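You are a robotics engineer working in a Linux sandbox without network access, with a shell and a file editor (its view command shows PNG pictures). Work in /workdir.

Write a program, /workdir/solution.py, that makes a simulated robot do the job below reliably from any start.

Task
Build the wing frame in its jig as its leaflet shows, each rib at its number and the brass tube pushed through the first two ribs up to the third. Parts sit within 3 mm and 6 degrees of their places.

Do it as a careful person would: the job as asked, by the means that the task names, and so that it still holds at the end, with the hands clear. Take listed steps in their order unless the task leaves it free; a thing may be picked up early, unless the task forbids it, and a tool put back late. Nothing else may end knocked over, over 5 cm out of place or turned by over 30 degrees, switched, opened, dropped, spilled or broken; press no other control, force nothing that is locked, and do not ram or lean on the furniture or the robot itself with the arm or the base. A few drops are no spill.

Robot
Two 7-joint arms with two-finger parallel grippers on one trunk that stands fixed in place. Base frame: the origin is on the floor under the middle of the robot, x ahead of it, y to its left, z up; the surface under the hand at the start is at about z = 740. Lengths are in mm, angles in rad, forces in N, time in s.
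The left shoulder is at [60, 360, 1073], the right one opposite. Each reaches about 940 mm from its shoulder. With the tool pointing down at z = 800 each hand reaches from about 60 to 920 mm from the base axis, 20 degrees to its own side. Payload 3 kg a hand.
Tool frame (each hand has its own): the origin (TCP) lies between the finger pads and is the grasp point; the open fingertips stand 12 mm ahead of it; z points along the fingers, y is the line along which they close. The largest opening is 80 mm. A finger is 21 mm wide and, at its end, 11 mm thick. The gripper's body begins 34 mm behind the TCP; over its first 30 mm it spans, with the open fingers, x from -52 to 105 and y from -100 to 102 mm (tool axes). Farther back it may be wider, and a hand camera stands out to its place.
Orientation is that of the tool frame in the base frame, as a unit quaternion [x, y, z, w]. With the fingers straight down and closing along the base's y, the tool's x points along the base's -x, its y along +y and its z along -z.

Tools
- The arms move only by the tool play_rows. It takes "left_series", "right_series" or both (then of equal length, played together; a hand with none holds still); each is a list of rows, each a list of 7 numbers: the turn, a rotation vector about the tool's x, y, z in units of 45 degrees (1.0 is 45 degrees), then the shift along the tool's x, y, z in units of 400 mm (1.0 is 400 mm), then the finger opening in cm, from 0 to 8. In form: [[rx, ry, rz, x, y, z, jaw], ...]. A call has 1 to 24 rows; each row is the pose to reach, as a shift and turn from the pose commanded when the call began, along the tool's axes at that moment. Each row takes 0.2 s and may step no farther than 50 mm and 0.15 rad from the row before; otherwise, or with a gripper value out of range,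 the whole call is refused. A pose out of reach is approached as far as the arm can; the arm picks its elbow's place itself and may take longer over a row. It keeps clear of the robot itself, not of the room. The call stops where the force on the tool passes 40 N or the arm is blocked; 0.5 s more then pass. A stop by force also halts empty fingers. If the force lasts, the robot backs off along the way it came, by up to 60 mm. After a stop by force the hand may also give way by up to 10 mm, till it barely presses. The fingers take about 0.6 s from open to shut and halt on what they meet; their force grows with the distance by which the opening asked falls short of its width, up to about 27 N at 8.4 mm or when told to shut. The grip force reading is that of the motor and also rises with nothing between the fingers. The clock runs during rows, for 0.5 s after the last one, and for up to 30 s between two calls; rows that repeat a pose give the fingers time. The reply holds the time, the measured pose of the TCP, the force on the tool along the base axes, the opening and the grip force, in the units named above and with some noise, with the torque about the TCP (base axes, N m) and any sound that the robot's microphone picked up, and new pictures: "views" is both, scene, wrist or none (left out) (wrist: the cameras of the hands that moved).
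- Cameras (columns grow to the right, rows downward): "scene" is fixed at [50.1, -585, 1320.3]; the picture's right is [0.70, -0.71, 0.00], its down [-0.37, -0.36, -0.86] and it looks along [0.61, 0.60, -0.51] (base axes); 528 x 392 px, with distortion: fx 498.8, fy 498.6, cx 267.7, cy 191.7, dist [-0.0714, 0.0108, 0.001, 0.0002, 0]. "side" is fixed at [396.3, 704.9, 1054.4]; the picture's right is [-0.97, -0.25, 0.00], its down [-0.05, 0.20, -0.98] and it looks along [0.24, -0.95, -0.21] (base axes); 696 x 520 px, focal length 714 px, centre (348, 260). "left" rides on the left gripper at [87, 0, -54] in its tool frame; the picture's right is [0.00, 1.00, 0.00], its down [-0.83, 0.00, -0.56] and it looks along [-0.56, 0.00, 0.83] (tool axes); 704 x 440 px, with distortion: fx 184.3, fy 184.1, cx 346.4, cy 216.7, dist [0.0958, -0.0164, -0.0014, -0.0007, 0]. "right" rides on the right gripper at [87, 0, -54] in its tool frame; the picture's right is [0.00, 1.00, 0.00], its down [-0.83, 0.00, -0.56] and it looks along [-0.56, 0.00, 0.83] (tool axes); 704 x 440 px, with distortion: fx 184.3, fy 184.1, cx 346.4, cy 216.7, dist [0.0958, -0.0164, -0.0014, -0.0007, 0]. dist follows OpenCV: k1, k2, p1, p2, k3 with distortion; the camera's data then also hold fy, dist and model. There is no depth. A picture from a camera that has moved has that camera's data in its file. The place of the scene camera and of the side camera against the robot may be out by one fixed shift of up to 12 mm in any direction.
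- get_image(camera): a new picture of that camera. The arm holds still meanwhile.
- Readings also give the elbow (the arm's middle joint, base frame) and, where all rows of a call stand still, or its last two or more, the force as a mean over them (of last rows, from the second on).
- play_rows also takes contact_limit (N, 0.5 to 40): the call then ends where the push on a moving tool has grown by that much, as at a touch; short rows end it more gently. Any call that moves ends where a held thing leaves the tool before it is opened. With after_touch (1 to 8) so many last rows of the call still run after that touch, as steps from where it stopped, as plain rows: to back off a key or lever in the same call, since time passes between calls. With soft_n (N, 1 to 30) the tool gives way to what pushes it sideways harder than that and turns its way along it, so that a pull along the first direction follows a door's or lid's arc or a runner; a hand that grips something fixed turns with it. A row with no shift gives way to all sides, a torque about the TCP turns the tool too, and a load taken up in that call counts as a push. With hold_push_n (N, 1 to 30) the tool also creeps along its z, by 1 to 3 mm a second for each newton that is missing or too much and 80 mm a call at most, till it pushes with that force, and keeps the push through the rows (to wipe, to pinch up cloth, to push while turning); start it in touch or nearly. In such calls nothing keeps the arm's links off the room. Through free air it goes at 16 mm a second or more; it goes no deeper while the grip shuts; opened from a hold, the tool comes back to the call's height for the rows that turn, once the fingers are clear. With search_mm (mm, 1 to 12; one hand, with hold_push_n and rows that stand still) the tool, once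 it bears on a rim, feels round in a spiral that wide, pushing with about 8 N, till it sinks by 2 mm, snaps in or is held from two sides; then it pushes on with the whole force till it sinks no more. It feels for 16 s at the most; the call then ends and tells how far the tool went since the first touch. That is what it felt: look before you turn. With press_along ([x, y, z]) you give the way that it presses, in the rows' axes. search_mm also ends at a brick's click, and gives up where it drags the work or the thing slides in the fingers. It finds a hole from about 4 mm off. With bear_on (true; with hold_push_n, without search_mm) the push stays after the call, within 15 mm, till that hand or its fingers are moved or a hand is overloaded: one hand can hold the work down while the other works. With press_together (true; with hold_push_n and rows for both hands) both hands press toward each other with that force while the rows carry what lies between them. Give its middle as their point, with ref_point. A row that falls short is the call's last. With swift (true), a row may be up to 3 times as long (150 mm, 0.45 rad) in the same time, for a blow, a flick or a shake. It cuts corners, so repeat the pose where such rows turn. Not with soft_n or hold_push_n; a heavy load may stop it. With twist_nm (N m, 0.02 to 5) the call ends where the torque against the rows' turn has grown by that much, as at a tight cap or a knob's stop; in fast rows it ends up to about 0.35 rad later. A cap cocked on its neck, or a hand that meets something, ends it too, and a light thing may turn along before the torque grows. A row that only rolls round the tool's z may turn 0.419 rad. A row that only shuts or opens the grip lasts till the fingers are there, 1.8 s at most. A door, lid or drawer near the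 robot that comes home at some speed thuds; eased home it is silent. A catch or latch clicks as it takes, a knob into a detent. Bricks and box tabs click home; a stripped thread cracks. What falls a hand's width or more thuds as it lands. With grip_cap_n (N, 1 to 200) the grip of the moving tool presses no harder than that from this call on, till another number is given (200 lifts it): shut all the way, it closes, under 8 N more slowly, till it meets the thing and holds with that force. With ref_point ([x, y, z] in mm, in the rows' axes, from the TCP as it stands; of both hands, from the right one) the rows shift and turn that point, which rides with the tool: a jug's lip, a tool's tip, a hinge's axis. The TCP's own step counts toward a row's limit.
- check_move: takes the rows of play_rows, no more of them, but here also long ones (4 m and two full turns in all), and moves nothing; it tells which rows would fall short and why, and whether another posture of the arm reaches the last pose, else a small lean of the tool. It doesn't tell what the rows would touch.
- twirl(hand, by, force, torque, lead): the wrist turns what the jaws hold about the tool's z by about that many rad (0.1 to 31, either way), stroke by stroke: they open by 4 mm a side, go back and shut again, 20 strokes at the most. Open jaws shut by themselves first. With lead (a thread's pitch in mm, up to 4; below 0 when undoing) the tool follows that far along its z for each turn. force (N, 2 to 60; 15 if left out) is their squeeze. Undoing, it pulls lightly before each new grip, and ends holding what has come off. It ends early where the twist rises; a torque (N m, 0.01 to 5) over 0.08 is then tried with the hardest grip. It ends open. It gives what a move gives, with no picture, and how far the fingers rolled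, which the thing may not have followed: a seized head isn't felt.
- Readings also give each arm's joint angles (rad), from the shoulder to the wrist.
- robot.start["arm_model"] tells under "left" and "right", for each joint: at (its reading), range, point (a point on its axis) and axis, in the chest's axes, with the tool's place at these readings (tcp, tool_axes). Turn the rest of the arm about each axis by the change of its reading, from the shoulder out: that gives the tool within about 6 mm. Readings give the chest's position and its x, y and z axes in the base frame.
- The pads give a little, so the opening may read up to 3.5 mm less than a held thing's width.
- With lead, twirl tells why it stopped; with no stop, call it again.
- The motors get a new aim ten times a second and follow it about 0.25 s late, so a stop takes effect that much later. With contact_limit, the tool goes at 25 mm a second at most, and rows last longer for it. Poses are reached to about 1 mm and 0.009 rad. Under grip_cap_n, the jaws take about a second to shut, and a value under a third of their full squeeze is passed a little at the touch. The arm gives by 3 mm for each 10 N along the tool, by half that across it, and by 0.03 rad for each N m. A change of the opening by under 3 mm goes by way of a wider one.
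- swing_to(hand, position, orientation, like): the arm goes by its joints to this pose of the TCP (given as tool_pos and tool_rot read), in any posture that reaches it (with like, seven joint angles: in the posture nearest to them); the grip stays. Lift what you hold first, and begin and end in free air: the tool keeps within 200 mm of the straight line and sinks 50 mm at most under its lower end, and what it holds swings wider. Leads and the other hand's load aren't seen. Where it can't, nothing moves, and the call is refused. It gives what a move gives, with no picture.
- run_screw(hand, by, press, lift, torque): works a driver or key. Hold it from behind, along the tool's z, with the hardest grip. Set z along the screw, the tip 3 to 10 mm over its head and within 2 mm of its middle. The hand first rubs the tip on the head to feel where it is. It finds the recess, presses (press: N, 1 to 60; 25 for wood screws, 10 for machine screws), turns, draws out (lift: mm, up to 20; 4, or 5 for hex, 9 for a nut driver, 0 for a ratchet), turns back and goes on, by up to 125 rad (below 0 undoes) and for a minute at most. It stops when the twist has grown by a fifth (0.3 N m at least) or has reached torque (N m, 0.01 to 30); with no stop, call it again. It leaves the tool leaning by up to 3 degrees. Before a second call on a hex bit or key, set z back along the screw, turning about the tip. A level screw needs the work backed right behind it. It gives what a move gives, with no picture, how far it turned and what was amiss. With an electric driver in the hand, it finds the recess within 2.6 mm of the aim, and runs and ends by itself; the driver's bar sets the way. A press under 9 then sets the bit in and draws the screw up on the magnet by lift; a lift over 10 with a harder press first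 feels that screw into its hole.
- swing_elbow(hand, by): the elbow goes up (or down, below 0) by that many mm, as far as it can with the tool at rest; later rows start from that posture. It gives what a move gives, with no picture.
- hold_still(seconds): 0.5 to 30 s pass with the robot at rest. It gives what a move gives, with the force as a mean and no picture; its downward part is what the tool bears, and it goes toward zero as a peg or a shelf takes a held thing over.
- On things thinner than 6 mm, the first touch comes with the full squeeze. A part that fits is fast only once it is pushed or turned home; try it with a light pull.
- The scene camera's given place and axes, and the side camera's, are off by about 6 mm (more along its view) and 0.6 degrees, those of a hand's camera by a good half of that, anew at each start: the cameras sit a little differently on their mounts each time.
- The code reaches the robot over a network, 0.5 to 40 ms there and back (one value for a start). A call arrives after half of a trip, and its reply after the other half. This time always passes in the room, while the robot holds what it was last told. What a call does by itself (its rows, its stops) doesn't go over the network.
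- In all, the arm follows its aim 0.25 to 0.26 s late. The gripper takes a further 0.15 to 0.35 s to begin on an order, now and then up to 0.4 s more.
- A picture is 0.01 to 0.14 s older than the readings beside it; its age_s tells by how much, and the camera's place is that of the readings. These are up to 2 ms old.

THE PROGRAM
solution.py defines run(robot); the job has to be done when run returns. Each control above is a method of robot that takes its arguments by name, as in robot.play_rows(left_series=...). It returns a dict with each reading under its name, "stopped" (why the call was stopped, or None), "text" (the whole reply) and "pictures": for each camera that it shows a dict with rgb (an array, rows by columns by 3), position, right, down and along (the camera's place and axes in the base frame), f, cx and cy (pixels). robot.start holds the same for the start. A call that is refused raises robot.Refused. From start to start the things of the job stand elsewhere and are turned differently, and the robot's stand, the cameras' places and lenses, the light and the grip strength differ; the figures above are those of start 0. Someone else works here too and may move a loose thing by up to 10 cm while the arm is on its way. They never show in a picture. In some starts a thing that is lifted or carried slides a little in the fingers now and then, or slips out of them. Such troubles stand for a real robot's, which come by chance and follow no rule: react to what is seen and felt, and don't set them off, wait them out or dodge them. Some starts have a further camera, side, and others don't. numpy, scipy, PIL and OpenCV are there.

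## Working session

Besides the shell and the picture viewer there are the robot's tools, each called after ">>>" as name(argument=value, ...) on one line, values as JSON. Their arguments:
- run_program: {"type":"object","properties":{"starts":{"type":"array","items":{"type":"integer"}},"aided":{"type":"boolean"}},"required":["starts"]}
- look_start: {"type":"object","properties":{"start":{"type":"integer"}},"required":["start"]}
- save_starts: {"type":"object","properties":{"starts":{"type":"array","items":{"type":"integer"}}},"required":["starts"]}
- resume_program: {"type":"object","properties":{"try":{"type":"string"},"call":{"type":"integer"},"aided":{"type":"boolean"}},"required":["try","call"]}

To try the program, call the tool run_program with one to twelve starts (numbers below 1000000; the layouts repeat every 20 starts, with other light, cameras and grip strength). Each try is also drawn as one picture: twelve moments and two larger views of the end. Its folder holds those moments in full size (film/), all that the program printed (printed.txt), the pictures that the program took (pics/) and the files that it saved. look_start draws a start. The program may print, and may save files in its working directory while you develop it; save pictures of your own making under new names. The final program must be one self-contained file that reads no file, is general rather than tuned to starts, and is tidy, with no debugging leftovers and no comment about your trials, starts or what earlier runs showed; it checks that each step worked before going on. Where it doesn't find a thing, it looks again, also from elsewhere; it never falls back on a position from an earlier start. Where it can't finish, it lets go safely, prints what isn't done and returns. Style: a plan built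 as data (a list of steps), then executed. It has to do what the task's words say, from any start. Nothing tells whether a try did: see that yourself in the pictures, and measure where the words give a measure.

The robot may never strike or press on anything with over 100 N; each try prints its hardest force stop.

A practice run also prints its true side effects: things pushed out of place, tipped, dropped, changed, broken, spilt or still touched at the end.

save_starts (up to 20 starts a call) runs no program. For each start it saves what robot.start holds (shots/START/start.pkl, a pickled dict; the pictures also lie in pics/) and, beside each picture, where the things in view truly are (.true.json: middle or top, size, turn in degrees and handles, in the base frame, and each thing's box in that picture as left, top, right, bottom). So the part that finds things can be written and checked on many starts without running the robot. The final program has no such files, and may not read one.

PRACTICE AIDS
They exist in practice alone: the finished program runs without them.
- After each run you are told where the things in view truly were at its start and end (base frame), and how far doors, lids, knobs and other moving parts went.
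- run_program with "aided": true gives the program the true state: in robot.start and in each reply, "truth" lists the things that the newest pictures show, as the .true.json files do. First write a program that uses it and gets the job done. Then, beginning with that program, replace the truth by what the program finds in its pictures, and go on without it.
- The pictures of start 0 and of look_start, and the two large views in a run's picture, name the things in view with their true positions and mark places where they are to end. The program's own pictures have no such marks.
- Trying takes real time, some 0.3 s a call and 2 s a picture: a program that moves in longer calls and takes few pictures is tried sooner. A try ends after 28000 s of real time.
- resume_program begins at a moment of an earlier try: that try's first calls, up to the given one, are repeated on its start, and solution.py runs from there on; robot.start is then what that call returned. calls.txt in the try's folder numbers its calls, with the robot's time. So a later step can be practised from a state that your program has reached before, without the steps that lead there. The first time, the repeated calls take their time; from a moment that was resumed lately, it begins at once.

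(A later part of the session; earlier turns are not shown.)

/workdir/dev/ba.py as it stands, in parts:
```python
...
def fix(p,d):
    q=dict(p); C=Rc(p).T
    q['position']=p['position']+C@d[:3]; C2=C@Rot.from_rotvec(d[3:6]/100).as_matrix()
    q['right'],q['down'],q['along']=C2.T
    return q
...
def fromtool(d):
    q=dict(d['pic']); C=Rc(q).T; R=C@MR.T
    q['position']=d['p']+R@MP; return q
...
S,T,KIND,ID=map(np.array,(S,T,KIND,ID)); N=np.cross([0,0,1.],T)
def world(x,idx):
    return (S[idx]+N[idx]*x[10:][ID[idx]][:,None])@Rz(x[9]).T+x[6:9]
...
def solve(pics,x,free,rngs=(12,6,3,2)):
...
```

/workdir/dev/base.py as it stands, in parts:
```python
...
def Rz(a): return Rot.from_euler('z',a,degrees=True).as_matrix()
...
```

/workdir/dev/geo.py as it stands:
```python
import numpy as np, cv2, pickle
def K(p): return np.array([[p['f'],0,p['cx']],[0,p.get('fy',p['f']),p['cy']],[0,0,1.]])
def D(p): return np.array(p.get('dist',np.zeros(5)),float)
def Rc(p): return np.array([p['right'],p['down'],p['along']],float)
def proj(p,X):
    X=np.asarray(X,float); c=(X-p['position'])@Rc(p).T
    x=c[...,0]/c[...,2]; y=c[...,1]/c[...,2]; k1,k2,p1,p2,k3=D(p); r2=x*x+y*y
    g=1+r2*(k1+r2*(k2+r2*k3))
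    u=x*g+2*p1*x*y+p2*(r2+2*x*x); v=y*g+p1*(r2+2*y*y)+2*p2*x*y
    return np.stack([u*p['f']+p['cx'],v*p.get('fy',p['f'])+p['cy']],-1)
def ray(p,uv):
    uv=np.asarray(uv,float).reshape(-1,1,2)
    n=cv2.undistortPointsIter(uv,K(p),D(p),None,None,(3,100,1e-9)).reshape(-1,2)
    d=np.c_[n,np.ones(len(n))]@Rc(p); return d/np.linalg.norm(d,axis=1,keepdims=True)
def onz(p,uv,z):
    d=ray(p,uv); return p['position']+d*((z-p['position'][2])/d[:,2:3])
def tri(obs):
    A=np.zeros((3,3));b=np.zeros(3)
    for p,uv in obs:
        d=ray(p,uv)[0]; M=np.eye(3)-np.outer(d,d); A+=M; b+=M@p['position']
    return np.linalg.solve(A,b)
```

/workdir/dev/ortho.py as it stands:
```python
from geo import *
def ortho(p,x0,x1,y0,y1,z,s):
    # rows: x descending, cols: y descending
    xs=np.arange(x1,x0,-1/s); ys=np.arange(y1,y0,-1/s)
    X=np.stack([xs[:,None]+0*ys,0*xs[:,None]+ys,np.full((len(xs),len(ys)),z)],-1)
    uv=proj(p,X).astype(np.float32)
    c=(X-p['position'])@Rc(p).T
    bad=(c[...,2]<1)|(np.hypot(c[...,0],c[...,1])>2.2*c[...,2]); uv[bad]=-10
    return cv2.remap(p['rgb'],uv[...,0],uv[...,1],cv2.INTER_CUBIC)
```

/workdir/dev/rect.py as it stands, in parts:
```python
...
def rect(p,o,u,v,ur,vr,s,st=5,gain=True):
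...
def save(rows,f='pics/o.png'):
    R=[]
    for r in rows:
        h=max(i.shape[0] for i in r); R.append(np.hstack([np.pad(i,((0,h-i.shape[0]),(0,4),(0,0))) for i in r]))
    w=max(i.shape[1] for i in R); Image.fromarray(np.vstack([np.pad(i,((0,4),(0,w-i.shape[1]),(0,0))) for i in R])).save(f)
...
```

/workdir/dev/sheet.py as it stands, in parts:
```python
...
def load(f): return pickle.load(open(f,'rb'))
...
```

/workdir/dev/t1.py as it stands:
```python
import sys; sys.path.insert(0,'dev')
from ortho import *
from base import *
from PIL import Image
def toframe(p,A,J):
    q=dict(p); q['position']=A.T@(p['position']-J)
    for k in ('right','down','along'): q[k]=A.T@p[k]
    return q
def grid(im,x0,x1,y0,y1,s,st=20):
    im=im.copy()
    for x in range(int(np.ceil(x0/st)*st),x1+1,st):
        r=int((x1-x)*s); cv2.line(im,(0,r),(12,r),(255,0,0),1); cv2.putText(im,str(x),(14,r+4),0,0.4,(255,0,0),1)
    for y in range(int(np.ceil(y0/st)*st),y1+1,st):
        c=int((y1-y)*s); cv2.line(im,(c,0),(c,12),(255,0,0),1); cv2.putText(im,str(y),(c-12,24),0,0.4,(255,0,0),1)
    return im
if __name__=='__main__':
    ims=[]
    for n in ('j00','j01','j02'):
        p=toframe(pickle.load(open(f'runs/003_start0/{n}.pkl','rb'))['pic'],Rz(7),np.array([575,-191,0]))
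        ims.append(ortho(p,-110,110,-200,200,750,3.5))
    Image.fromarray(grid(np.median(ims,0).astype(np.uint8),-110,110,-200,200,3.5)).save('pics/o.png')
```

View /workdir/pics/sheet.png

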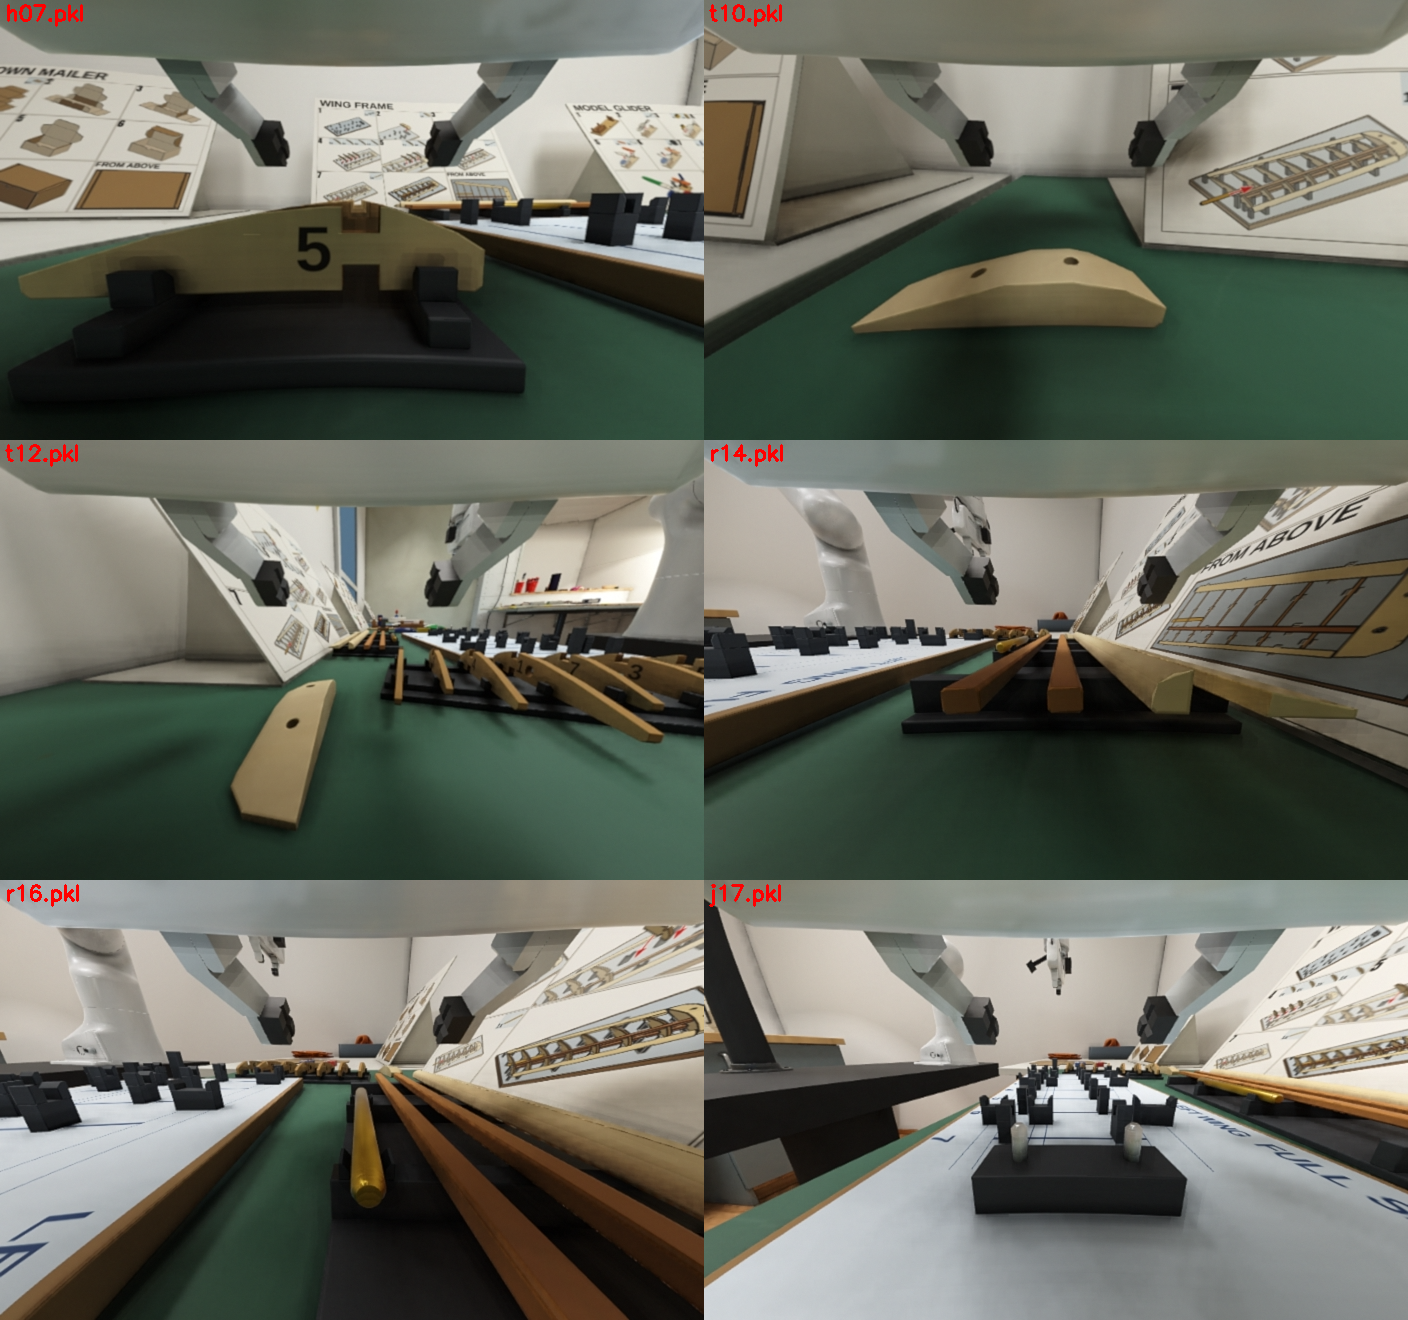

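```bash
cd /workdir; cat > dev/t4.py <<'EOF'
from rect import *
def mix(d):
    p=dict(d['pic']); p['position']=0.4*p['position']+0.6*fromtool(d)['position']; return p
x=x.copy(); x[:10]=[3.669,-1.379,-4.007,0.206,0.199,0.115,573.865,-190.918,754.174,6.804]
ld=lambda f:pickle.load(open(f,'rb'))
use=[mix(ld(f)) for f in sorted(glob.glob('runs/004_start0/l*.pkl'))]
y=x.copy(); y[:6]=[0,-2,-6,0,0,0]
y,M=solve(use,y,np.arange(6),(8,4,2,2))
y2,M=solve(use,y,np.arange(10),(2,2))
print([len(m[0]) for m in M])
W={}
for r in ('003','004'):
  for f in sorted(glob.glob(f'runs/{r}_start0/*.pkl')):
    d=ld(f); W[r[2]+f.split('/')[-1][:-4]]=fix(mix(d),y if d['hand']=='left' else x)
pickle.dump(W,open('dev/W.pkl','wb'))
ex,ey,ez=np.eye(3)
Hf=lambda p:toframe(p,Rz(-6),np.array([637,80,0]))
Jf=lambda p:toframe(p,Rz(x[9]),np.r_[x[6:8],0])
save([[rect(Hf(W['4h07']),[-98,0,0],ey,ez,(5,-48),(778,748),14),rect(Hf(W['4h08']),[-2,0,0],ey,ez,(22,-28),(778,748),14)],
[rect(W['4r14'],[0,-317,0],ex,ez,(765,835),(775,752),20)],[rect(W['4r16'],[0,-218,0],ex,ez,(715,740),(775,752),14),rect(Jf(W['4j17']),[0,-149,0],ex,ez,(-50,20),(780,756),14)]])
EOF
python3 dev/t4.py
```

```text
8 2471 0.3332976926077493 [   0.199   -1.524   -6.328   -0.179   -0.182    0.084  573.865 -190.918  754.174    6.804    0.      -0.217   -0.262   -0.3      0.005    0.      -0.219
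    0.      -0.275    0.187   -0.699   -0.081    0.336]
4 2512 0.30600837892959587 [   0.232   -1.54    -6.291   -0.196   -0.193    0.074  573.865 -190.918  754.174    6.804    0.      -0.217   -0.262   -0.3      0.005    0.      -0.219
    0.      -0.275    0.187   -0.699   -0.081    0.336]
2 2451 0.28291865518708464 [   0.285   -1.571   -6.254   -0.221   -0.204    0.062  573.865 -190.918  754.174    6.804    0.      -0.217   -0.262   -0.3      0.005    0.      -0.219
    0.      -0.275    0.187   -0.699   -0.081    0.336]
2 2452 0.2840477936008207 [   0.289   -1.569   -6.251   -0.22    -0.206    0.062  573.865 -190.918  754.174    6.804    0.      -0.217   -0.262   -0.3      0.005    0.      -0.219
    0.      -0.275    0.187   -0.699   -0.081    0.336]
2 2453 0.1678995171420065 [   0.27    -1.292   -6.39    -0.159   -0.179    0.173  573.986 -190.937  754.298    6.665    0.      -0.217   -0.262   -0.3      0.005    0.      -0.219
    0.      -0.275    0.187   -0.699   -0.081    0.336]
2 2452 0.16426660009695435 [   0.256   -1.267   -6.392   -0.147   -0.175    0.187  573.972 -190.94   754.299    6.656    0.      -0.217   -0.262   -0.3      0.005    0.      -0.219
    0.      -0.275    0.187   -0.699   -0.081    0.336]
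[760, 193, 423, 256, 592, 76, 152]
```

View /workdir/pics/o.png

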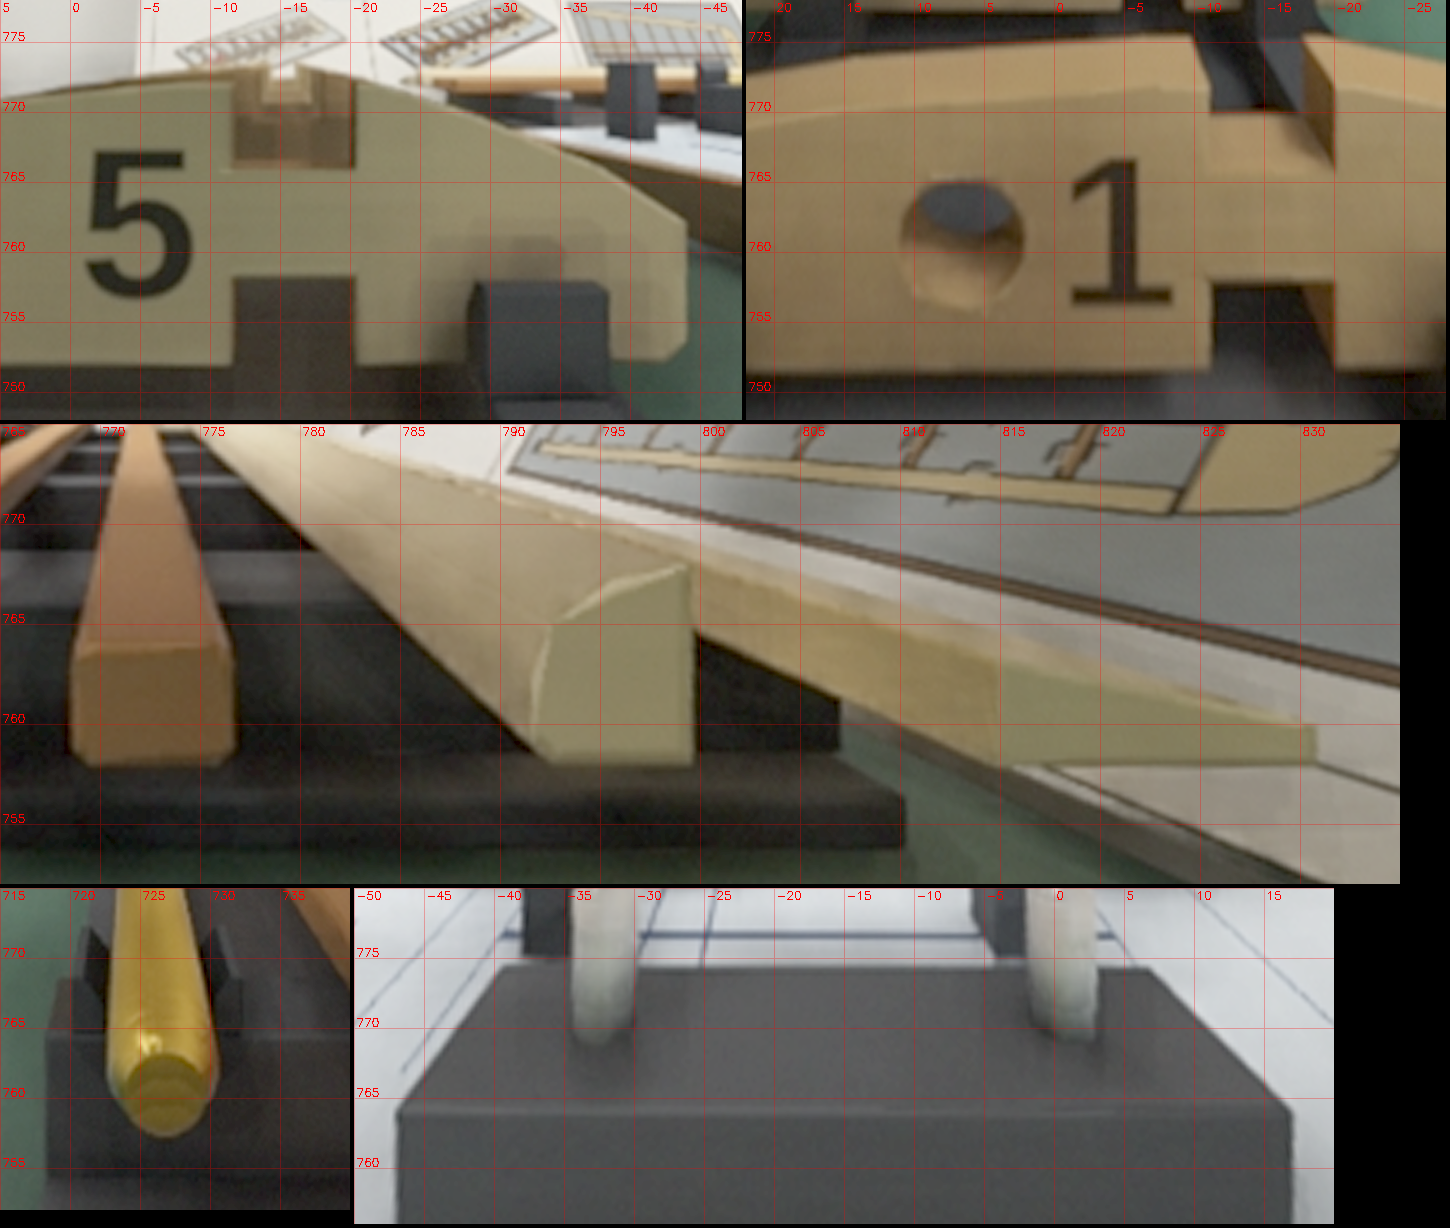

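```bash
cd /workdir; cat > dev/t5.py <<'EOF'
from rect import *
W=pickle.load(open('dev/W.pkl','rb'))
ex,ey,ez=np.eye(3)
Hf=lambda p:toframe(p,Rz(-6),np.array([637,80,0]))
Tf=lambda p:toframe(p,Rz(8),np.array([796,156,0]))
for k in ('4t09','4t10','4t11','4t12','4t13','3h39','3h40','3h41'): print(k,Tf(W[k])['position'])
save([[rect(Tf(W['4t09']),[-15,0,0],ey,ez,(58,-58),(770,736),12)],[rect(Tf(W['3h40']),[0,0,740],ey,ex,(58,-58),(25,-20),6),rect(Tf(W['4t13']),[0,0,740],ey,ex,(58,-58),(25,-20),6)],
[rect(Tf(W['3h40']),[0,0,759],ey,ex,(58,-58),(25,-20),6),rect(Tf(W['4t13']),[0,0,759],ey,ex,(58,-58),(25,-20),6)],
[rect(Hf(W['4h08']),[-1.6,0,0],ey,ez,(85,-55),(776,748),10)]])
EOF
python3 dev/t5.py
```

```text
4t09 [-54.941  21.16  791.154]
4t10 [-60.154 -16.801 802.495]
4t11 [-44.936   1.428 906.717]
4t12 [-33.305  96.691 802.879]
4t13 [ 24.642  -6.775 903.776]
3h39 [-67.028   8.455 817.71 ]
3h40 [-45.207   5.995 866.081]
3h41 [ -4.487  80.224 833.15 ]
```

View /workdir/pics/o.png

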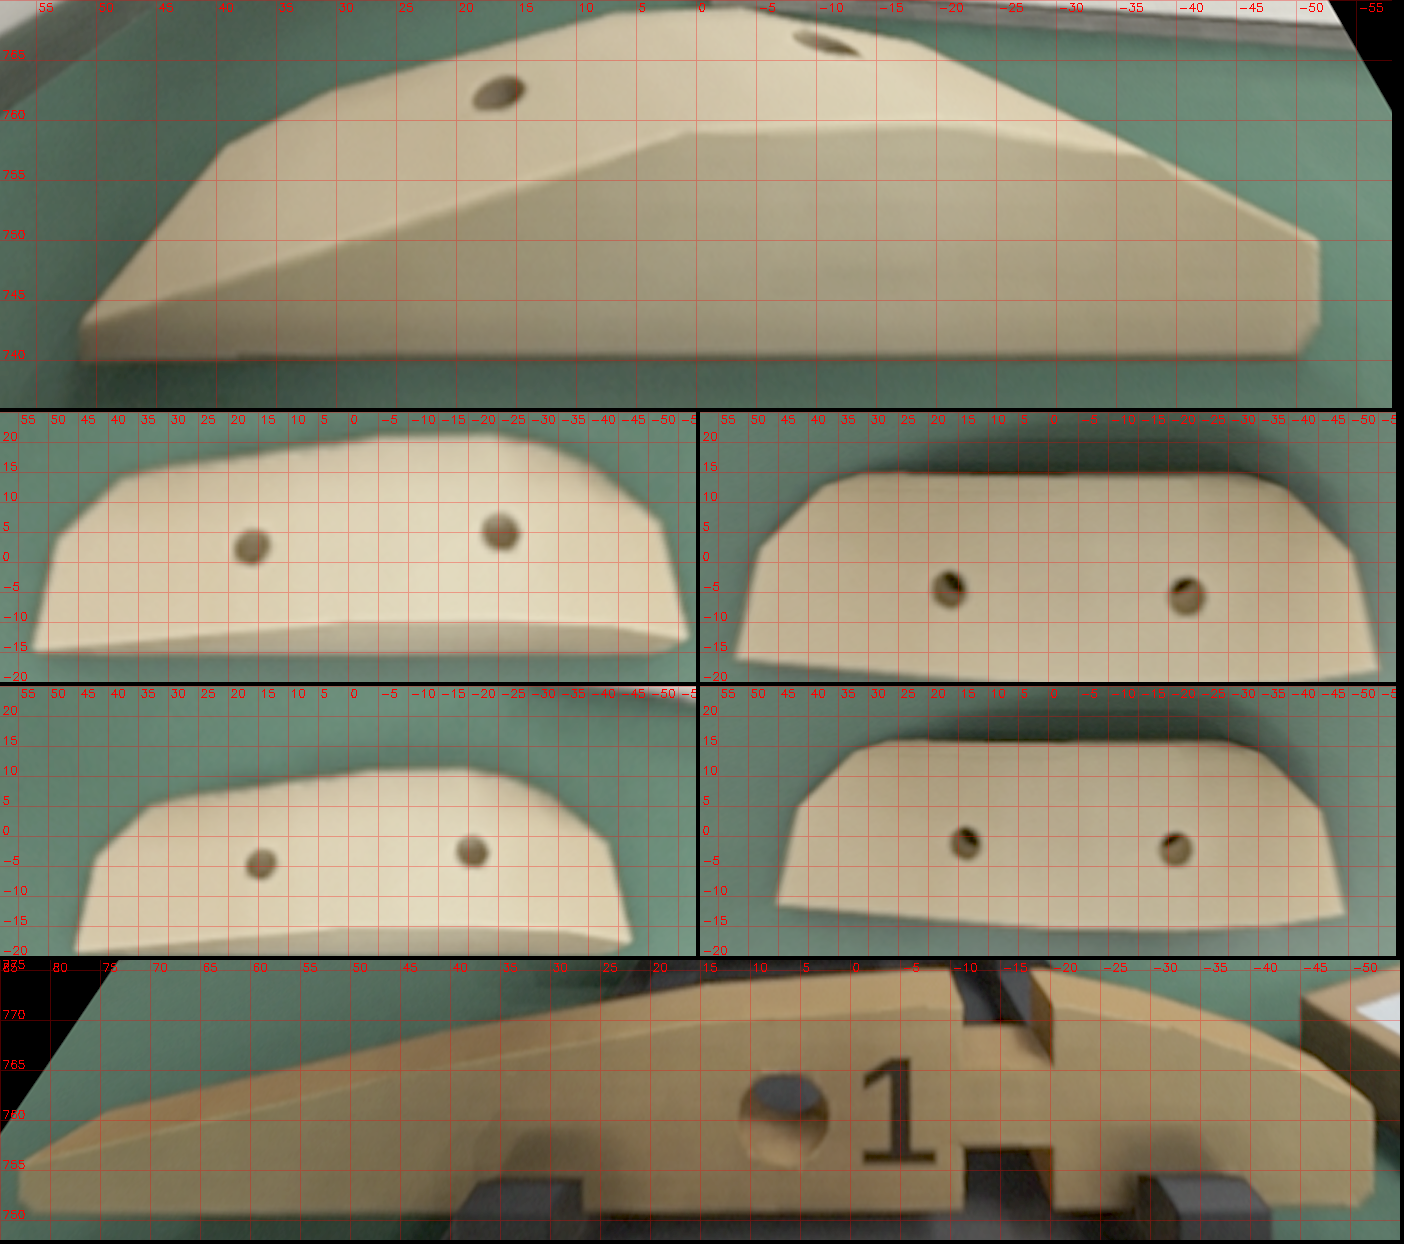

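```bash
cd /workdir; cat > dev/t6.py <<'EOF'
from rect import *
W=pickle.load(open('dev/W.pkl','rb'))
ex,ey,ez=np.eye(3)
def tool(n):
    d=pickle.load(open(f'runs/004_start0/{n}.pkl','rb')); return toframe(W['4'+n],d['R'],d['p'])
Jf=lambda p:toframe(p,Rz(6.8),np.r_[573.865,-190.918,0])
save([[rect(tool('g12'),[10.5,0,0],ey,ez,(-40,40),(-45,20),8),rect(tool('r16'),[10.5,0,0],ey,ez,(20,110),(-45,20),8)],
[rect(Jf(W['4l05']),[0,171,0],ex,ez,(-20,-90),(792,750),10),rect(Jf(W['4l06']),[0,171,0],ex,ez,(95,45),(792,750),10)],
[rect(Jf(W['4l05']),[0,141,0],ex,ez,(-20,-90),(782,750),10),rect(Jf(W['4l06']),[0,141,0],ex,ez,(95,45),(782,750),10)]])
def raw(uv): return np.array([703,439])-np.array(uv,float)
print(onz(W['3h39'],[raw([1120-704,675-440]),raw([1400-704,697-440])],740))
print(onz(W['3r28'],[raw([328,628-440])],740))
print(tri([(W['4h07'],raw([316,98])),(W['4t12'],raw([150,500-440]))]))
EOF
python3 dev/t6.py
```

```text
[[845.368 127.322 740.   ]
 [845.911 -22.488 740.   ]]
[[ 873.315 -284.322  740.   ]]
[885.013 113.998 910.432]
```

View /workdir/pics/o.png

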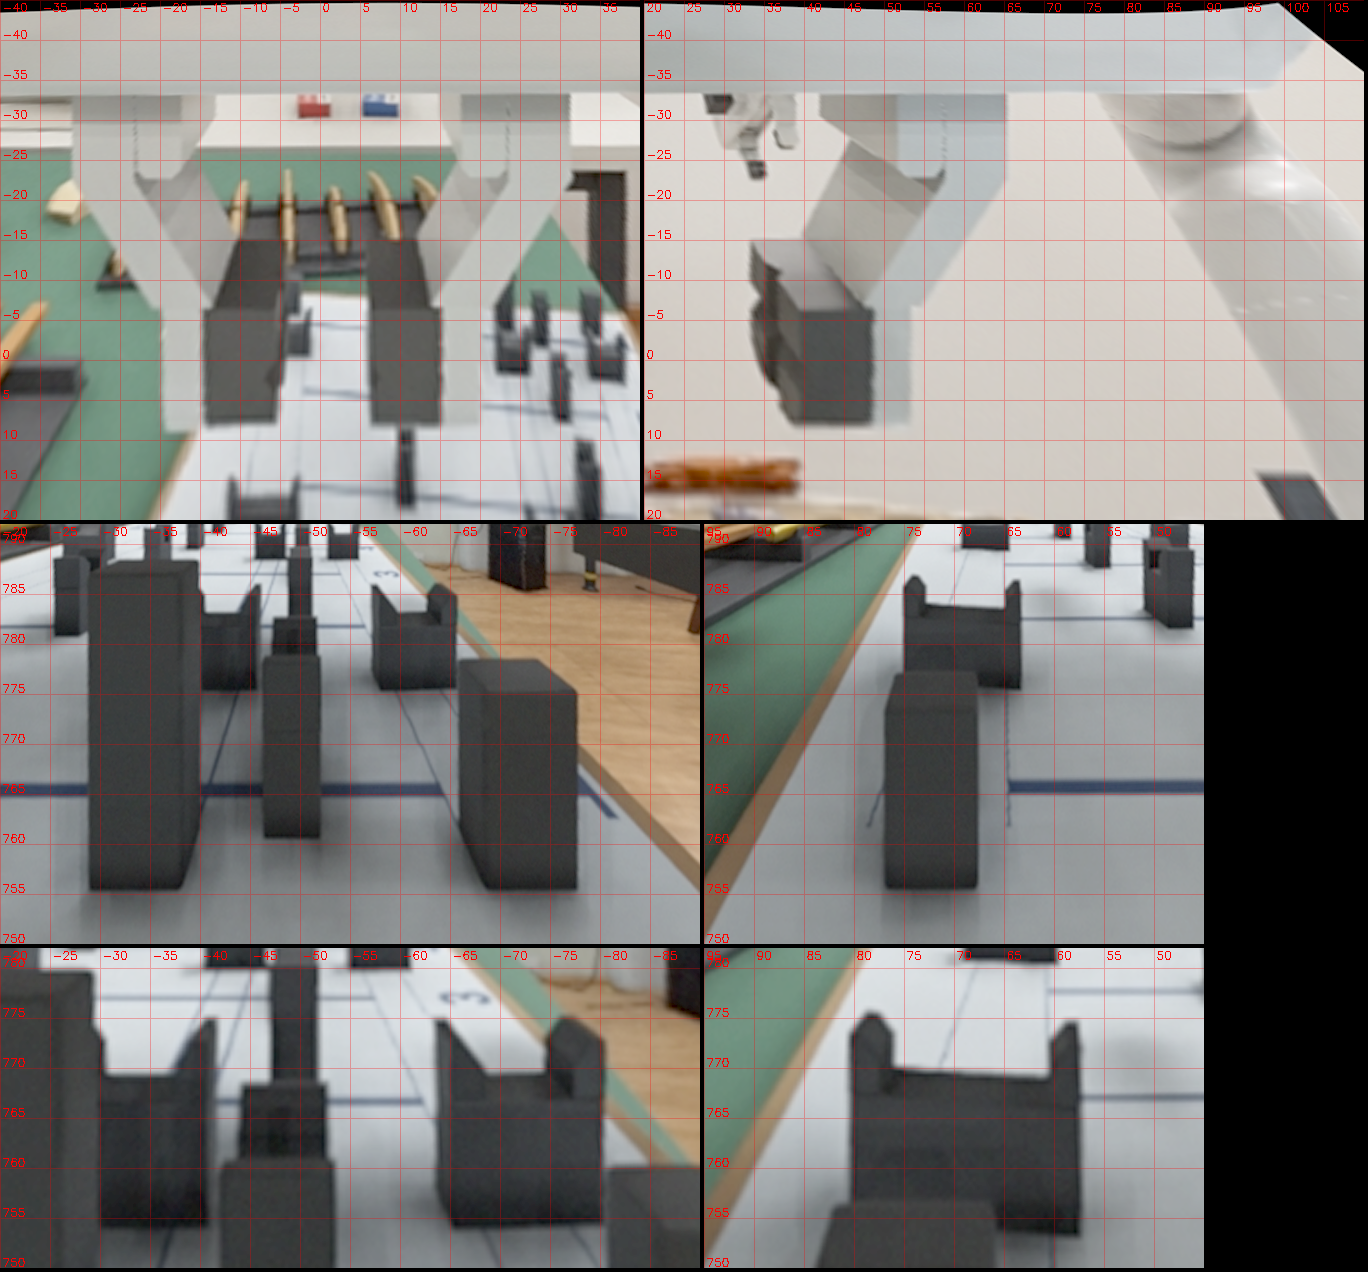

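```bash
cd /workdir; cat > dev/t7.py <<'EOF'
from rect import *
W=pickle.load(open('dev/W.pkl','rb'))
def raw(uv): return np.array([703,439])-np.array(uv,float)
def ony(p,uv,y):
    d=ray(p,uv); return p['position']+d*((y-p['position'][1])/d[:,1:2])
print(ony(W['4t12'],[raw([285,685-440]),raw([152,500-440])],127.3))
print(ony(W['4h07'],[raw([316,98])],127.3))
print(ony(W['3h41'],[raw([1005-704,1110-880]),raw([838-704,938-880])],127.3))
ex,ey,ez=np.eye(3)
save([[rect(W['3r27'],[0,0,758],ey,ex,(-10,-230),(850,705),4,10),rect(W['3r26'],[0,0,744],ey,ex,(-200,-330),(850,705),4,10)],
[rect(W['3r29'],[0,0,744],ey,ex,(-10,-330),(790,705),4.3,10)],[rect(W['3r29'],[718,0,744],ey,ez,(-110,-230),(775,735),8,5)]])
EOF
python3 dev/t7.py
```

```text
[[818.768 127.3   754.676]
 [885.673 127.3   866.586]]
[[1012.328  127.3   1014.406]]
[[838.697 127.3   743.553]
 [899.578 127.3   839.545]]
```

View /workdir/pics/o.png

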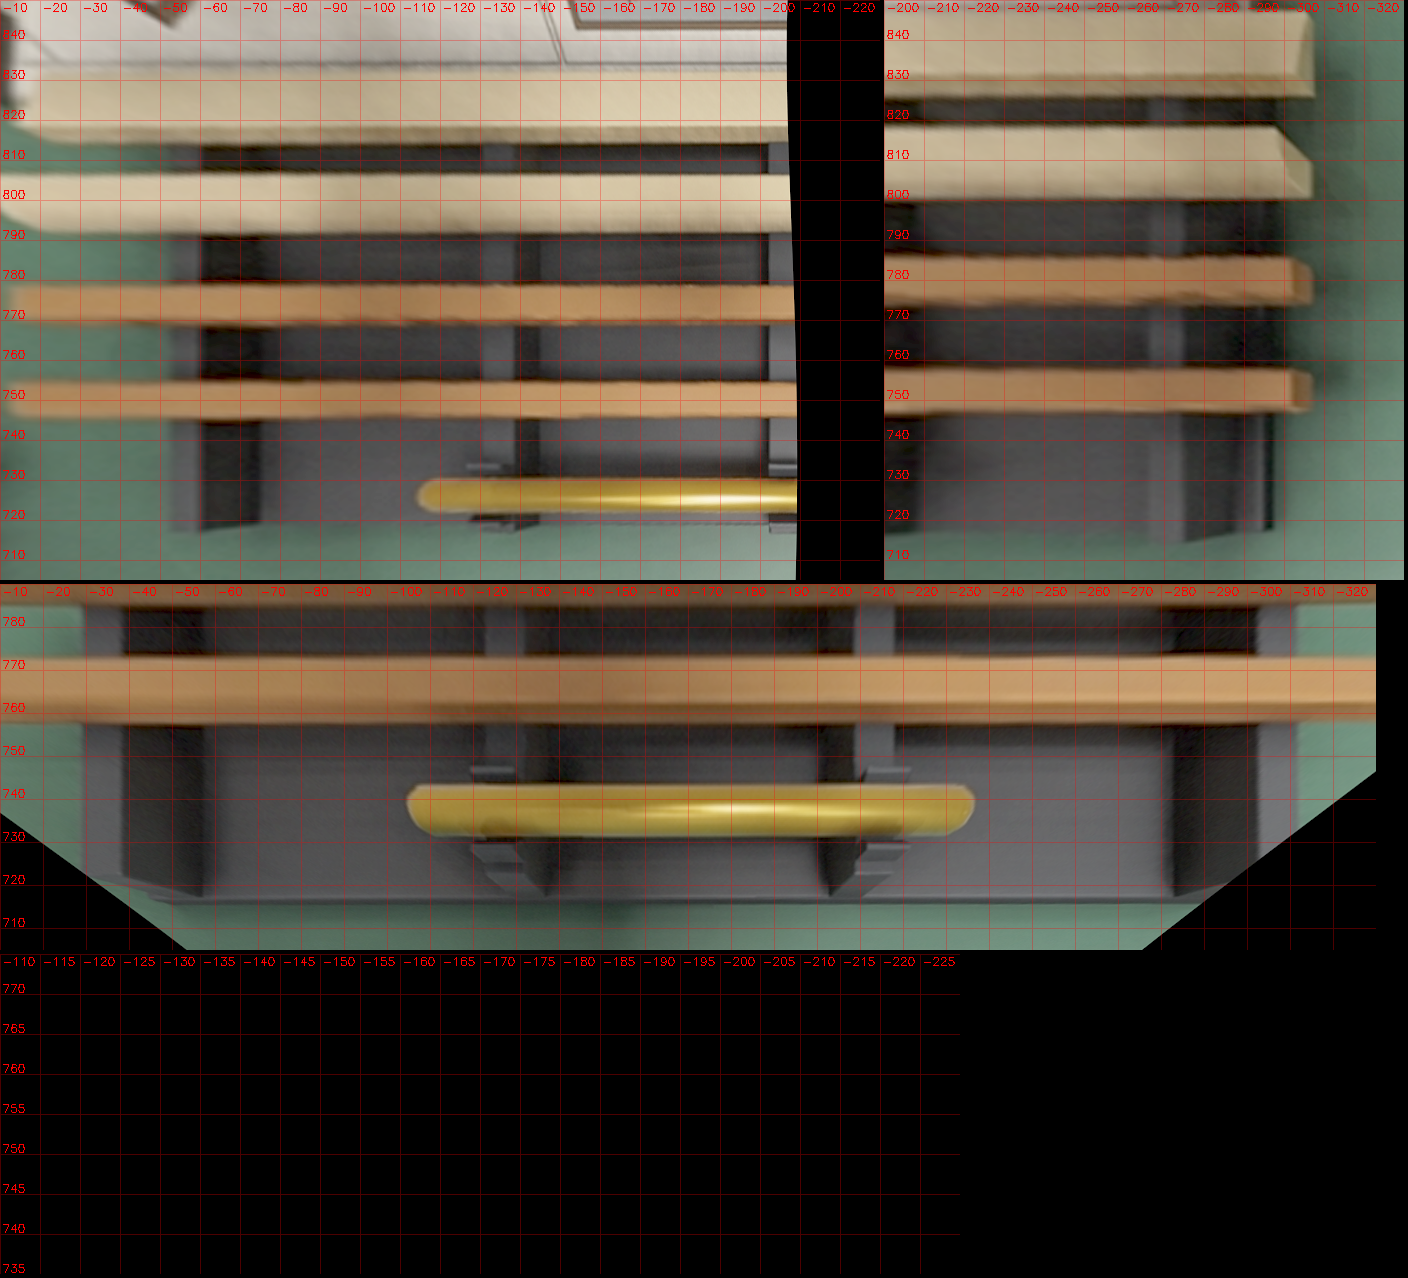

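```bash
mkdir -p /workdir/src; cd /workdir; cat > src/a_geometry.py <<'EOF'
"""Builds the model wing frame in its jig, following the leaflet.

Every thing on the bench is modelled as convex pieces. The hand cameras find
the things by fitting those models to the edges in their pictures; the same
models give the clearances for each grip. Lengths are in mm, and angles in
degrees unless they are part of a rotation vector.
"""
import itertools
from dataclasses import dataclass

import cv2
import numpy as np
from scipy.ndimage import gaussian_filter1d, map_coordinates
from scipy.spatial import ConvexHull
from scipy.spatial.transform import Rotation


class Setback(Exception):
    """A step did not work out; it can be tried again after a new look."""


# ---------------------------------------------------------------- geometry

def pose(shift=(0, 0, 0), **turns):
    """A 4 x 4 pose: the shift, then the named turns (x=, y=, z=) in order."""
    result = np.eye(4)
    for axis, angle in turns.items():
        result[:3, :3] = result[:3, :3] @ Rotation.from_euler(axis, angle, degrees=True).as_matrix()
    result[:3, 3] = shift
    return result


def twist(six):
    """The pose of a shift and a rotation vector."""
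    result = pose(six[:3])
    result[:3, :3] = Rotation.from_rotvec(six[3:]).as_matrix()
    return result


def untwist(frame):
    return np.r_[frame[:3, 3], Rotation.from_matrix(frame[:3, :3]).as_rotvec()]


def inverse(frame):
    result = np.eye(4)
    result[:3, :3] = frame[:3, :3].T
    result[:3, 3] = -frame[:3, :3].T @ frame[:3, 3]
    return result


def apply(frame, points):
    return np.asarray(points, float) @ frame[:3, :3].T + frame[:3, 3]


def moved(frame, shift):
    """The pose shifted along the base axes."""
    return pose(shift) @ frame


def between(first, second, share):
    """The pose that lies this share of the way from the first to the second."""
    return first @ twist(untwist(inverse(first) @ second) * share)


def heading(frame):
    return np.degrees(np.arctan2(frame[1, 0], frame[0, 0]))


def unit(vectors):
    return vectors / np.maximum(np.linalg.norm(vectors, axis=-1, keepdims=True), 1e-9)


def box(xs, ys, zs):
    return np.array(list(itertools.product(xs, ys, zs)), float)


def prism(outline, ys):
    """An outline in x and z, drawn out along y."""
    return np.array([(x, y, z) for y in ys for x, z in outline], float)


def circle(radius, sides=16):
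    angles = np.arange(sides) * 2 * np.pi / sides
    return radius * np.c_[np.cos(angles), np.sin(angles)]


class Shape:
    """Convex pieces, with points sampled along their edges."""

    def __init__(self, pieces, spacing=2.5):
        faces, samples = [], []
        for corners in pieces:
            planes = []
            for plane in ConvexHull(corners).equations:
                if not any(np.allclose(plane, known, atol=1e-5) for known in planes):
                    planes.append(plane)
            planes = np.array(planes)
            faces.append(planes)
            touching = np.abs(corners @ planes[:, :3].T + planes[:, 3]) < 1e-3
            for a, b in itertools.combinations(range(len(corners)), 2):
                shared = np.flatnonzero(touching[a] & touching[b])
                if len(shared) == 2:
                    edge = corners[b] - corners[a]
                    length = np.linalg.norm(edge)
                    count = int(np.clip(length / spacing, min(3, np.ceil(length / 1.5)), 60))
                    samples += [np.vstack([corners[a] + edge * (i + 0.5) / count, edge / length,
                                           planes[shared, :3]]) for i in range(count)]
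        samples = np.array(samples)
        self.points, self.tangents, self.normals = samples[:, 0], samples[:, 1], samples[:, 2:]
        self.planes = np.tile([0.0, 0, 0, -1], (len(faces), max(map(len, faces)), 1))
        for row, planes in zip(self.planes, faces):
            row[:len(planes)] = planes
        self.corners = np.vstack(pieces)
        self.centres = np.array([(p.min(0) + p.max(0)) / 2 for p in pieces])
        self.radii = np.array([np.linalg.norm(np.ptp(p, axis=0)) / 2 for p in pieces])

    def hit(self, origin, rays):
        """How far each ray goes before it meets the shape (inf if it misses)."""
        towards = self.centres - origin
        aside = np.sum(towards ** 2, 1) - (rays @ towards.T) ** 2
        ray, piece = np.nonzero(aside < self.radii ** 2)
        planes = self.planes[piece]
        rate = np.einsum("ijk,ik->ij", planes[..., :3], rays[ray]) + 1e-12
        crossing = -(planes[..., :3] @ origin + planes[..., 3]) / rate
        enter = np.where(rate < 0, crossing, -np.inf).max(1)
        leave = np.where(rate > 0, crossing, np.inf).min(1)
        met = (enter < leave) & (enter > 0)
        distance = np.full(len(rays), np.inf)
        np.minimum.at(distance, ray[met], enter[met])
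        return distance

    def clearance(self, points, limit=30.0):
        """About how far the nearest of the points is outside the shape, up to the limit."""
        apart = np.linalg.norm(points[:, None] - self.centres, axis=2) - self.radii
        point, piece = np.nonzero(apart < limit)
        planes = self.planes[piece]
        outside = np.einsum("ijk,ik->ij", planes[..., :3], points[point]) + planes[..., 3]
        outside[~planes[..., :3].any(2)] = -np.inf
        return outside.max(1).min(initial=limit)
EOF
cat > dev/fitdims.py <<'EOF'
import sys; sys.path.insert(0,'dev'); sys.path.insert(0,'src')
from a_geometry import *
from geo import proj,ray,Rc
from t1 import toframe
from base import Rz
import pickle
from PIL import Image
from scipy.optimize import least_squares
def bind(pieces,sh):
    # express samples as (a,b,t) on the stacked corners
    C=np.vstack(pieces); out=[]; off=0; pairs=[]
    for p in pieces:
        pairs+=[(off+a,off+b) for a,b in itertools.combinations(range(len(p)),2)]; off+=len(p)
    pairs=np.array(pairs); A=C[pairs[:,0]]; E=C[pairs[:,1]]-A; L=np.linalg.norm(E,axis=1); U=E/L[:,None]
    for p,t in zip(sh.points,sh.tangents):
        s=np.sum((p-A)*U,1); d=np.linalg.norm(p-A-s[:,None]*U,axis=1)+(1-U@t)*10+(s<0)+(s>L)+L*1e-7
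        i=d.argmin(); out.append((*pairs[i],s[i]/L[i]))
    o=np.array(out); return o[:,0].astype(int),o[:,1].astype(int),o[:,2:]
def measure(p,sh,chan,rng,others=(),bgtest=None):
    o=p['position']; v=sh.points-o; f=np.einsum('ijk,ik->ij',sh.normals,unit(v))
    c=v@Rc(p).T
    idx=np.flatnonzero((f[:,0]*f[:,1]<0)&(c[:,2]>10)&(np.hypot(c[:,0],c[:,1])<1.9*c[:,2]))
    X=sh.points[idx]; uv=proj(p,X); t=unit(proj(p,X+sh.tangents[idx]*0.05)-uv); n=np.c_[-t[:,1],t[:,0]]
    out=sh.normals[idx,0]*abs(f[idx,1:2])+sh.normals[idx,1]*abs(f[idx,0:1])
    n*=np.sign(np.sum((proj(p,X+unit(out)*0.05)-uv)*n,1))[:,None]
    ok=(uv[:,0]>8)&(uv[:,0]<696)&(uv[:,1]>8)&(uv[:,1]<378)&~((uv[:,1]>268)&(abs(abs(uv[:,0]-350)-130)<65))
    idx,X,uv,n=idx[ok],X[ok],uv[ok],n[ok]
    if not len(idx): return idx,uv,n,uv
    d=np.linalg.norm(X-o,axis=1)
    hi=sh.hit(o,ray(p,uv-0.05*n)); ok=(hi>d-0.7)&np.isfinite(sh.hit(o,ray(p,uv-1.5*n)))&np.isinf(sh.hit(o,ray(p,uv+0.3*n)))&np.isinf(sh.hit(o,ray(p,uv+2.5*n)))
    for s2,same in others:
        for k in (-2,2):
            h=s2.hit(o,ray(p,uv+k*n)); ok&=(h>d-1)&~(same&np.isfinite(h)&(k>0))
    idx,uv,n=idx[ok],uv[ok],n[ok]
    s=np.arange(-rng-4,rng+4.01,0.25); P=uv[:,None]+n[:,None]*s[:,None]
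    g=p['rgb'].astype(float)@chan
    pr=map_coordinates(g,[P[...,1],P[...,0]],order=1); r=-gaussian_filter1d(pr,3,axis=1,order=1)*4; r[:,abs(s)>rng]=-1e3
    k=r.argmax(1); a=np.arange(len(k)); y0,y1,y2=r[a,k-1],r[a,k],r[a,k+1]
    off=s[k]+0.125*(y0-y2)/(y0-2*y1+y2-1e-9); good=(y0>-100)&(y2>-100)&(y1>bgtest)
    return idx[good],(uv+n*off[:,None])[good],n[good],uv
def fitdims(build,P,free,views,chan,thr,rngs=(5,3,2,2),others=(),prior=1.0):
    P=dict(P); bias=0
    for rng in rngs:
        pcs=build(P); sh=Shape(pcs); a,b,t=bind(pcs,sh)
        M=[measure(p,sh,np.array(chan),rng,others,thr) for p in views]
        v0=np.array([P[k] for k in free]+[bias])
        def res(v):
            C=np.vstack(build({**P,**dict(zip(free,v))})); X=C[a]*(1-t)+C[b]*t
            return np.concatenate([np.sum((proj(p,X[i])-uv)*n,1)+v[-1] for p,(i,uv,n,_) in zip(views,M)]+[(v-v0)*prior*0.3])
        s=least_squares(res,v0,loss='cauchy',f_scale=rng/6); P.update(zip(free,s.x)); bias=s.x[-1]
        sd=np.sqrt(np.diag(np.linalg.pinv(s.jac.T@s.jac)))*0.3
        print(rng,len(s.fun),round(np.median(abs(s.fun))*1.48,3),'bias',round(bias,2))
    print(', '.join(f'{k}={P[k]:.2f}'+('?' if e>0.15 else '') for k,e in zip(free,sd)))
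    return P,M
def overlay(p,m,sc=2):
    im=cv2.resize((255*(p['rgb']/255.)**0.7).astype(np.uint8),None,fx=sc,fy=sc,interpolation=cv2.INTER_CUBIC)
    for u in m[3]: cv2.circle(im,tuple(np.round((u+.5)*sc-.5).astype(int)),1,(255,0,0),-1)
    return im[::-1,::-1]
EOF
cat > dev/t8.py <<'EOF'
from fitdims import *
def build(P):
    g=lambda k:P[k]; out=[]
    def cradle(T,half,th,wall,floor,top,ch,cw):
        out.append(apply(T,box((-half-wall,half+wall),(-th,th),(754.2,floor))))
        for s in (-1,1):
            out.append(apply(T,prism([(s*half,floor),(s*(half+wall),floor),(s*(half+wall),top),(s*(half+cw),top),(s*half,top-ch)],(-th,th))))
    for k in range(7):
        for x in (g('xf'),g('xr')): cradle(pose((x,g('y1')-g('pitch')*k,0),z=90),g('fh'),g('ft'),g('fw'),g('ff'),g('ftop'),g('fch'),g('fcw'))
    for y in (g('ya'),g('yb'),g('yc')):
        for n in 'lst':
            cradle(pose((g(n+'x')+g(n+'s')*(y-160)/44,y,0),z=-np.degrees(np.arctan(g(n+'s')/44))),g(n+'h'),g('st_'),g('sw'),g('sf'),g(n+'top'),g('sch'),g('scw'))
    for n in 'lst':
        out.append(apply(pose((g(n+'sx'),g(n+'sy'),0),z=-np.degrees(np.arctan(g(n+'s')/44))*g('rot')),box((-g('stw'),g('stw')),(-g('stt'),g('stt')),(754.2,g(n+'stop')))))
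    out.append(box((g('px0'),g('px1')),(g('py0'),g('py1')),(754.2,g('pz'))))
    return out
P=dict(xf=-50,xr=14.5,y1=160,pitch=44,fh=2.4,ft=3,fw=3.2,ff=767,ftop=775,fch=2,fcw=1.6,ya=138,yb=50,yc=-82,lx=-73.5,ls=-2,lh=4.5,sx=-33.5,ss=0,sh=4.5,tx=71,ts=6,th=8.5,st_=3,sw=3,sf=767,ltop=772.5,stop=772.5,ttop=772.5,sch=2,scw=1.6,
 lsx=-73.5,ssx=-33.5,tsx=72.5,lsy=168,ssy=168,tsy=168,stw=4.5,stt=2,lstop=776,sstop=787,tstop=775,rot=0,px0=-48,px1=16,py0=-152,py1=-136,pz=767)
P['stop_']=0
x,V=pickle.load(open('dev/jigviews.pkl','rb')); W=pickle.load(open('dev/W.pkl','rb'))
import ba
def refine(p):
    xx=x.copy(); xx[:6]=0; xx[6:8]=0; xx[9]=0
    for r in (4,2):
        i,uv,n=ba.measure(p,xx,r); X=ba.world(xx,i)
        s=least_squares(lambda v:np.r_[np.sum((proj(ba.fix(p,v),X)-uv)*n,1),v*1.0],np.zeros(6),loss='cauchy',f_scale=0.3); p=ba.fix(p,s.x)
    return p
V=V+[refine(toframe(W[k],Rz(6.7),np.r_[573.9,-190.9,0])) for k in ('4l00','4l01','4l02','4l03','4l04','4l05','4l06','4j17')]
pickle.dump(V,open('dev/V.pkl','wb'))
free=[k for k in P if k!='stop_']
P,M=fitdims(build,P,free,V,[-.3,-.6,-.1],20,(6,4,2,2))
Image.fromarray(np.vstack([overlay(V[i],M[i])[200:] for i in (19,23)])).save('pics/o.png')
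EOF
time python3 dev/t8.py
```

```text
6 16140 0.265 bias -0.14
4 16388 0.243 bias -0.14
2 16049 0.234 bias -0.15
2 16037 0.234 bias -0.15
xf=-49.48, xr=11.53, y1=159.76, pitch=44.00, fh=2.44, ft=3.44, fw=3.40, ff=766.63, ftop=774.82, fch=2.40, fcw=1.99, ya=137.79, yb=49.77, yc=-82.22, lx=-74.20, ls=-2.00, lh=4.48, sx=-33.49, ss=0.00, sh=4.46, tx=71.34, ts=6.00, th=8.45, st_=3.48, sw=3.33, sf=766.57, ltop=772.90, stop=772.85, ttop=772.77, sch=2.47, scw=1.98, lsx=-74.39, ssx=-33.48, tsx=71.94, lsy=167.23, ssy=167.37, tsy=167.32, stw=4.84, stt=2.84, lstop=774.93, sstop=786.81, tstop=772.66, rot=0.10, px0=-45.36, px1=14.32, py0=-152.57, py1=-134.75, pz=766.61
real	0m29.005s
user	0m34.279s
sys	0m0.907s
```

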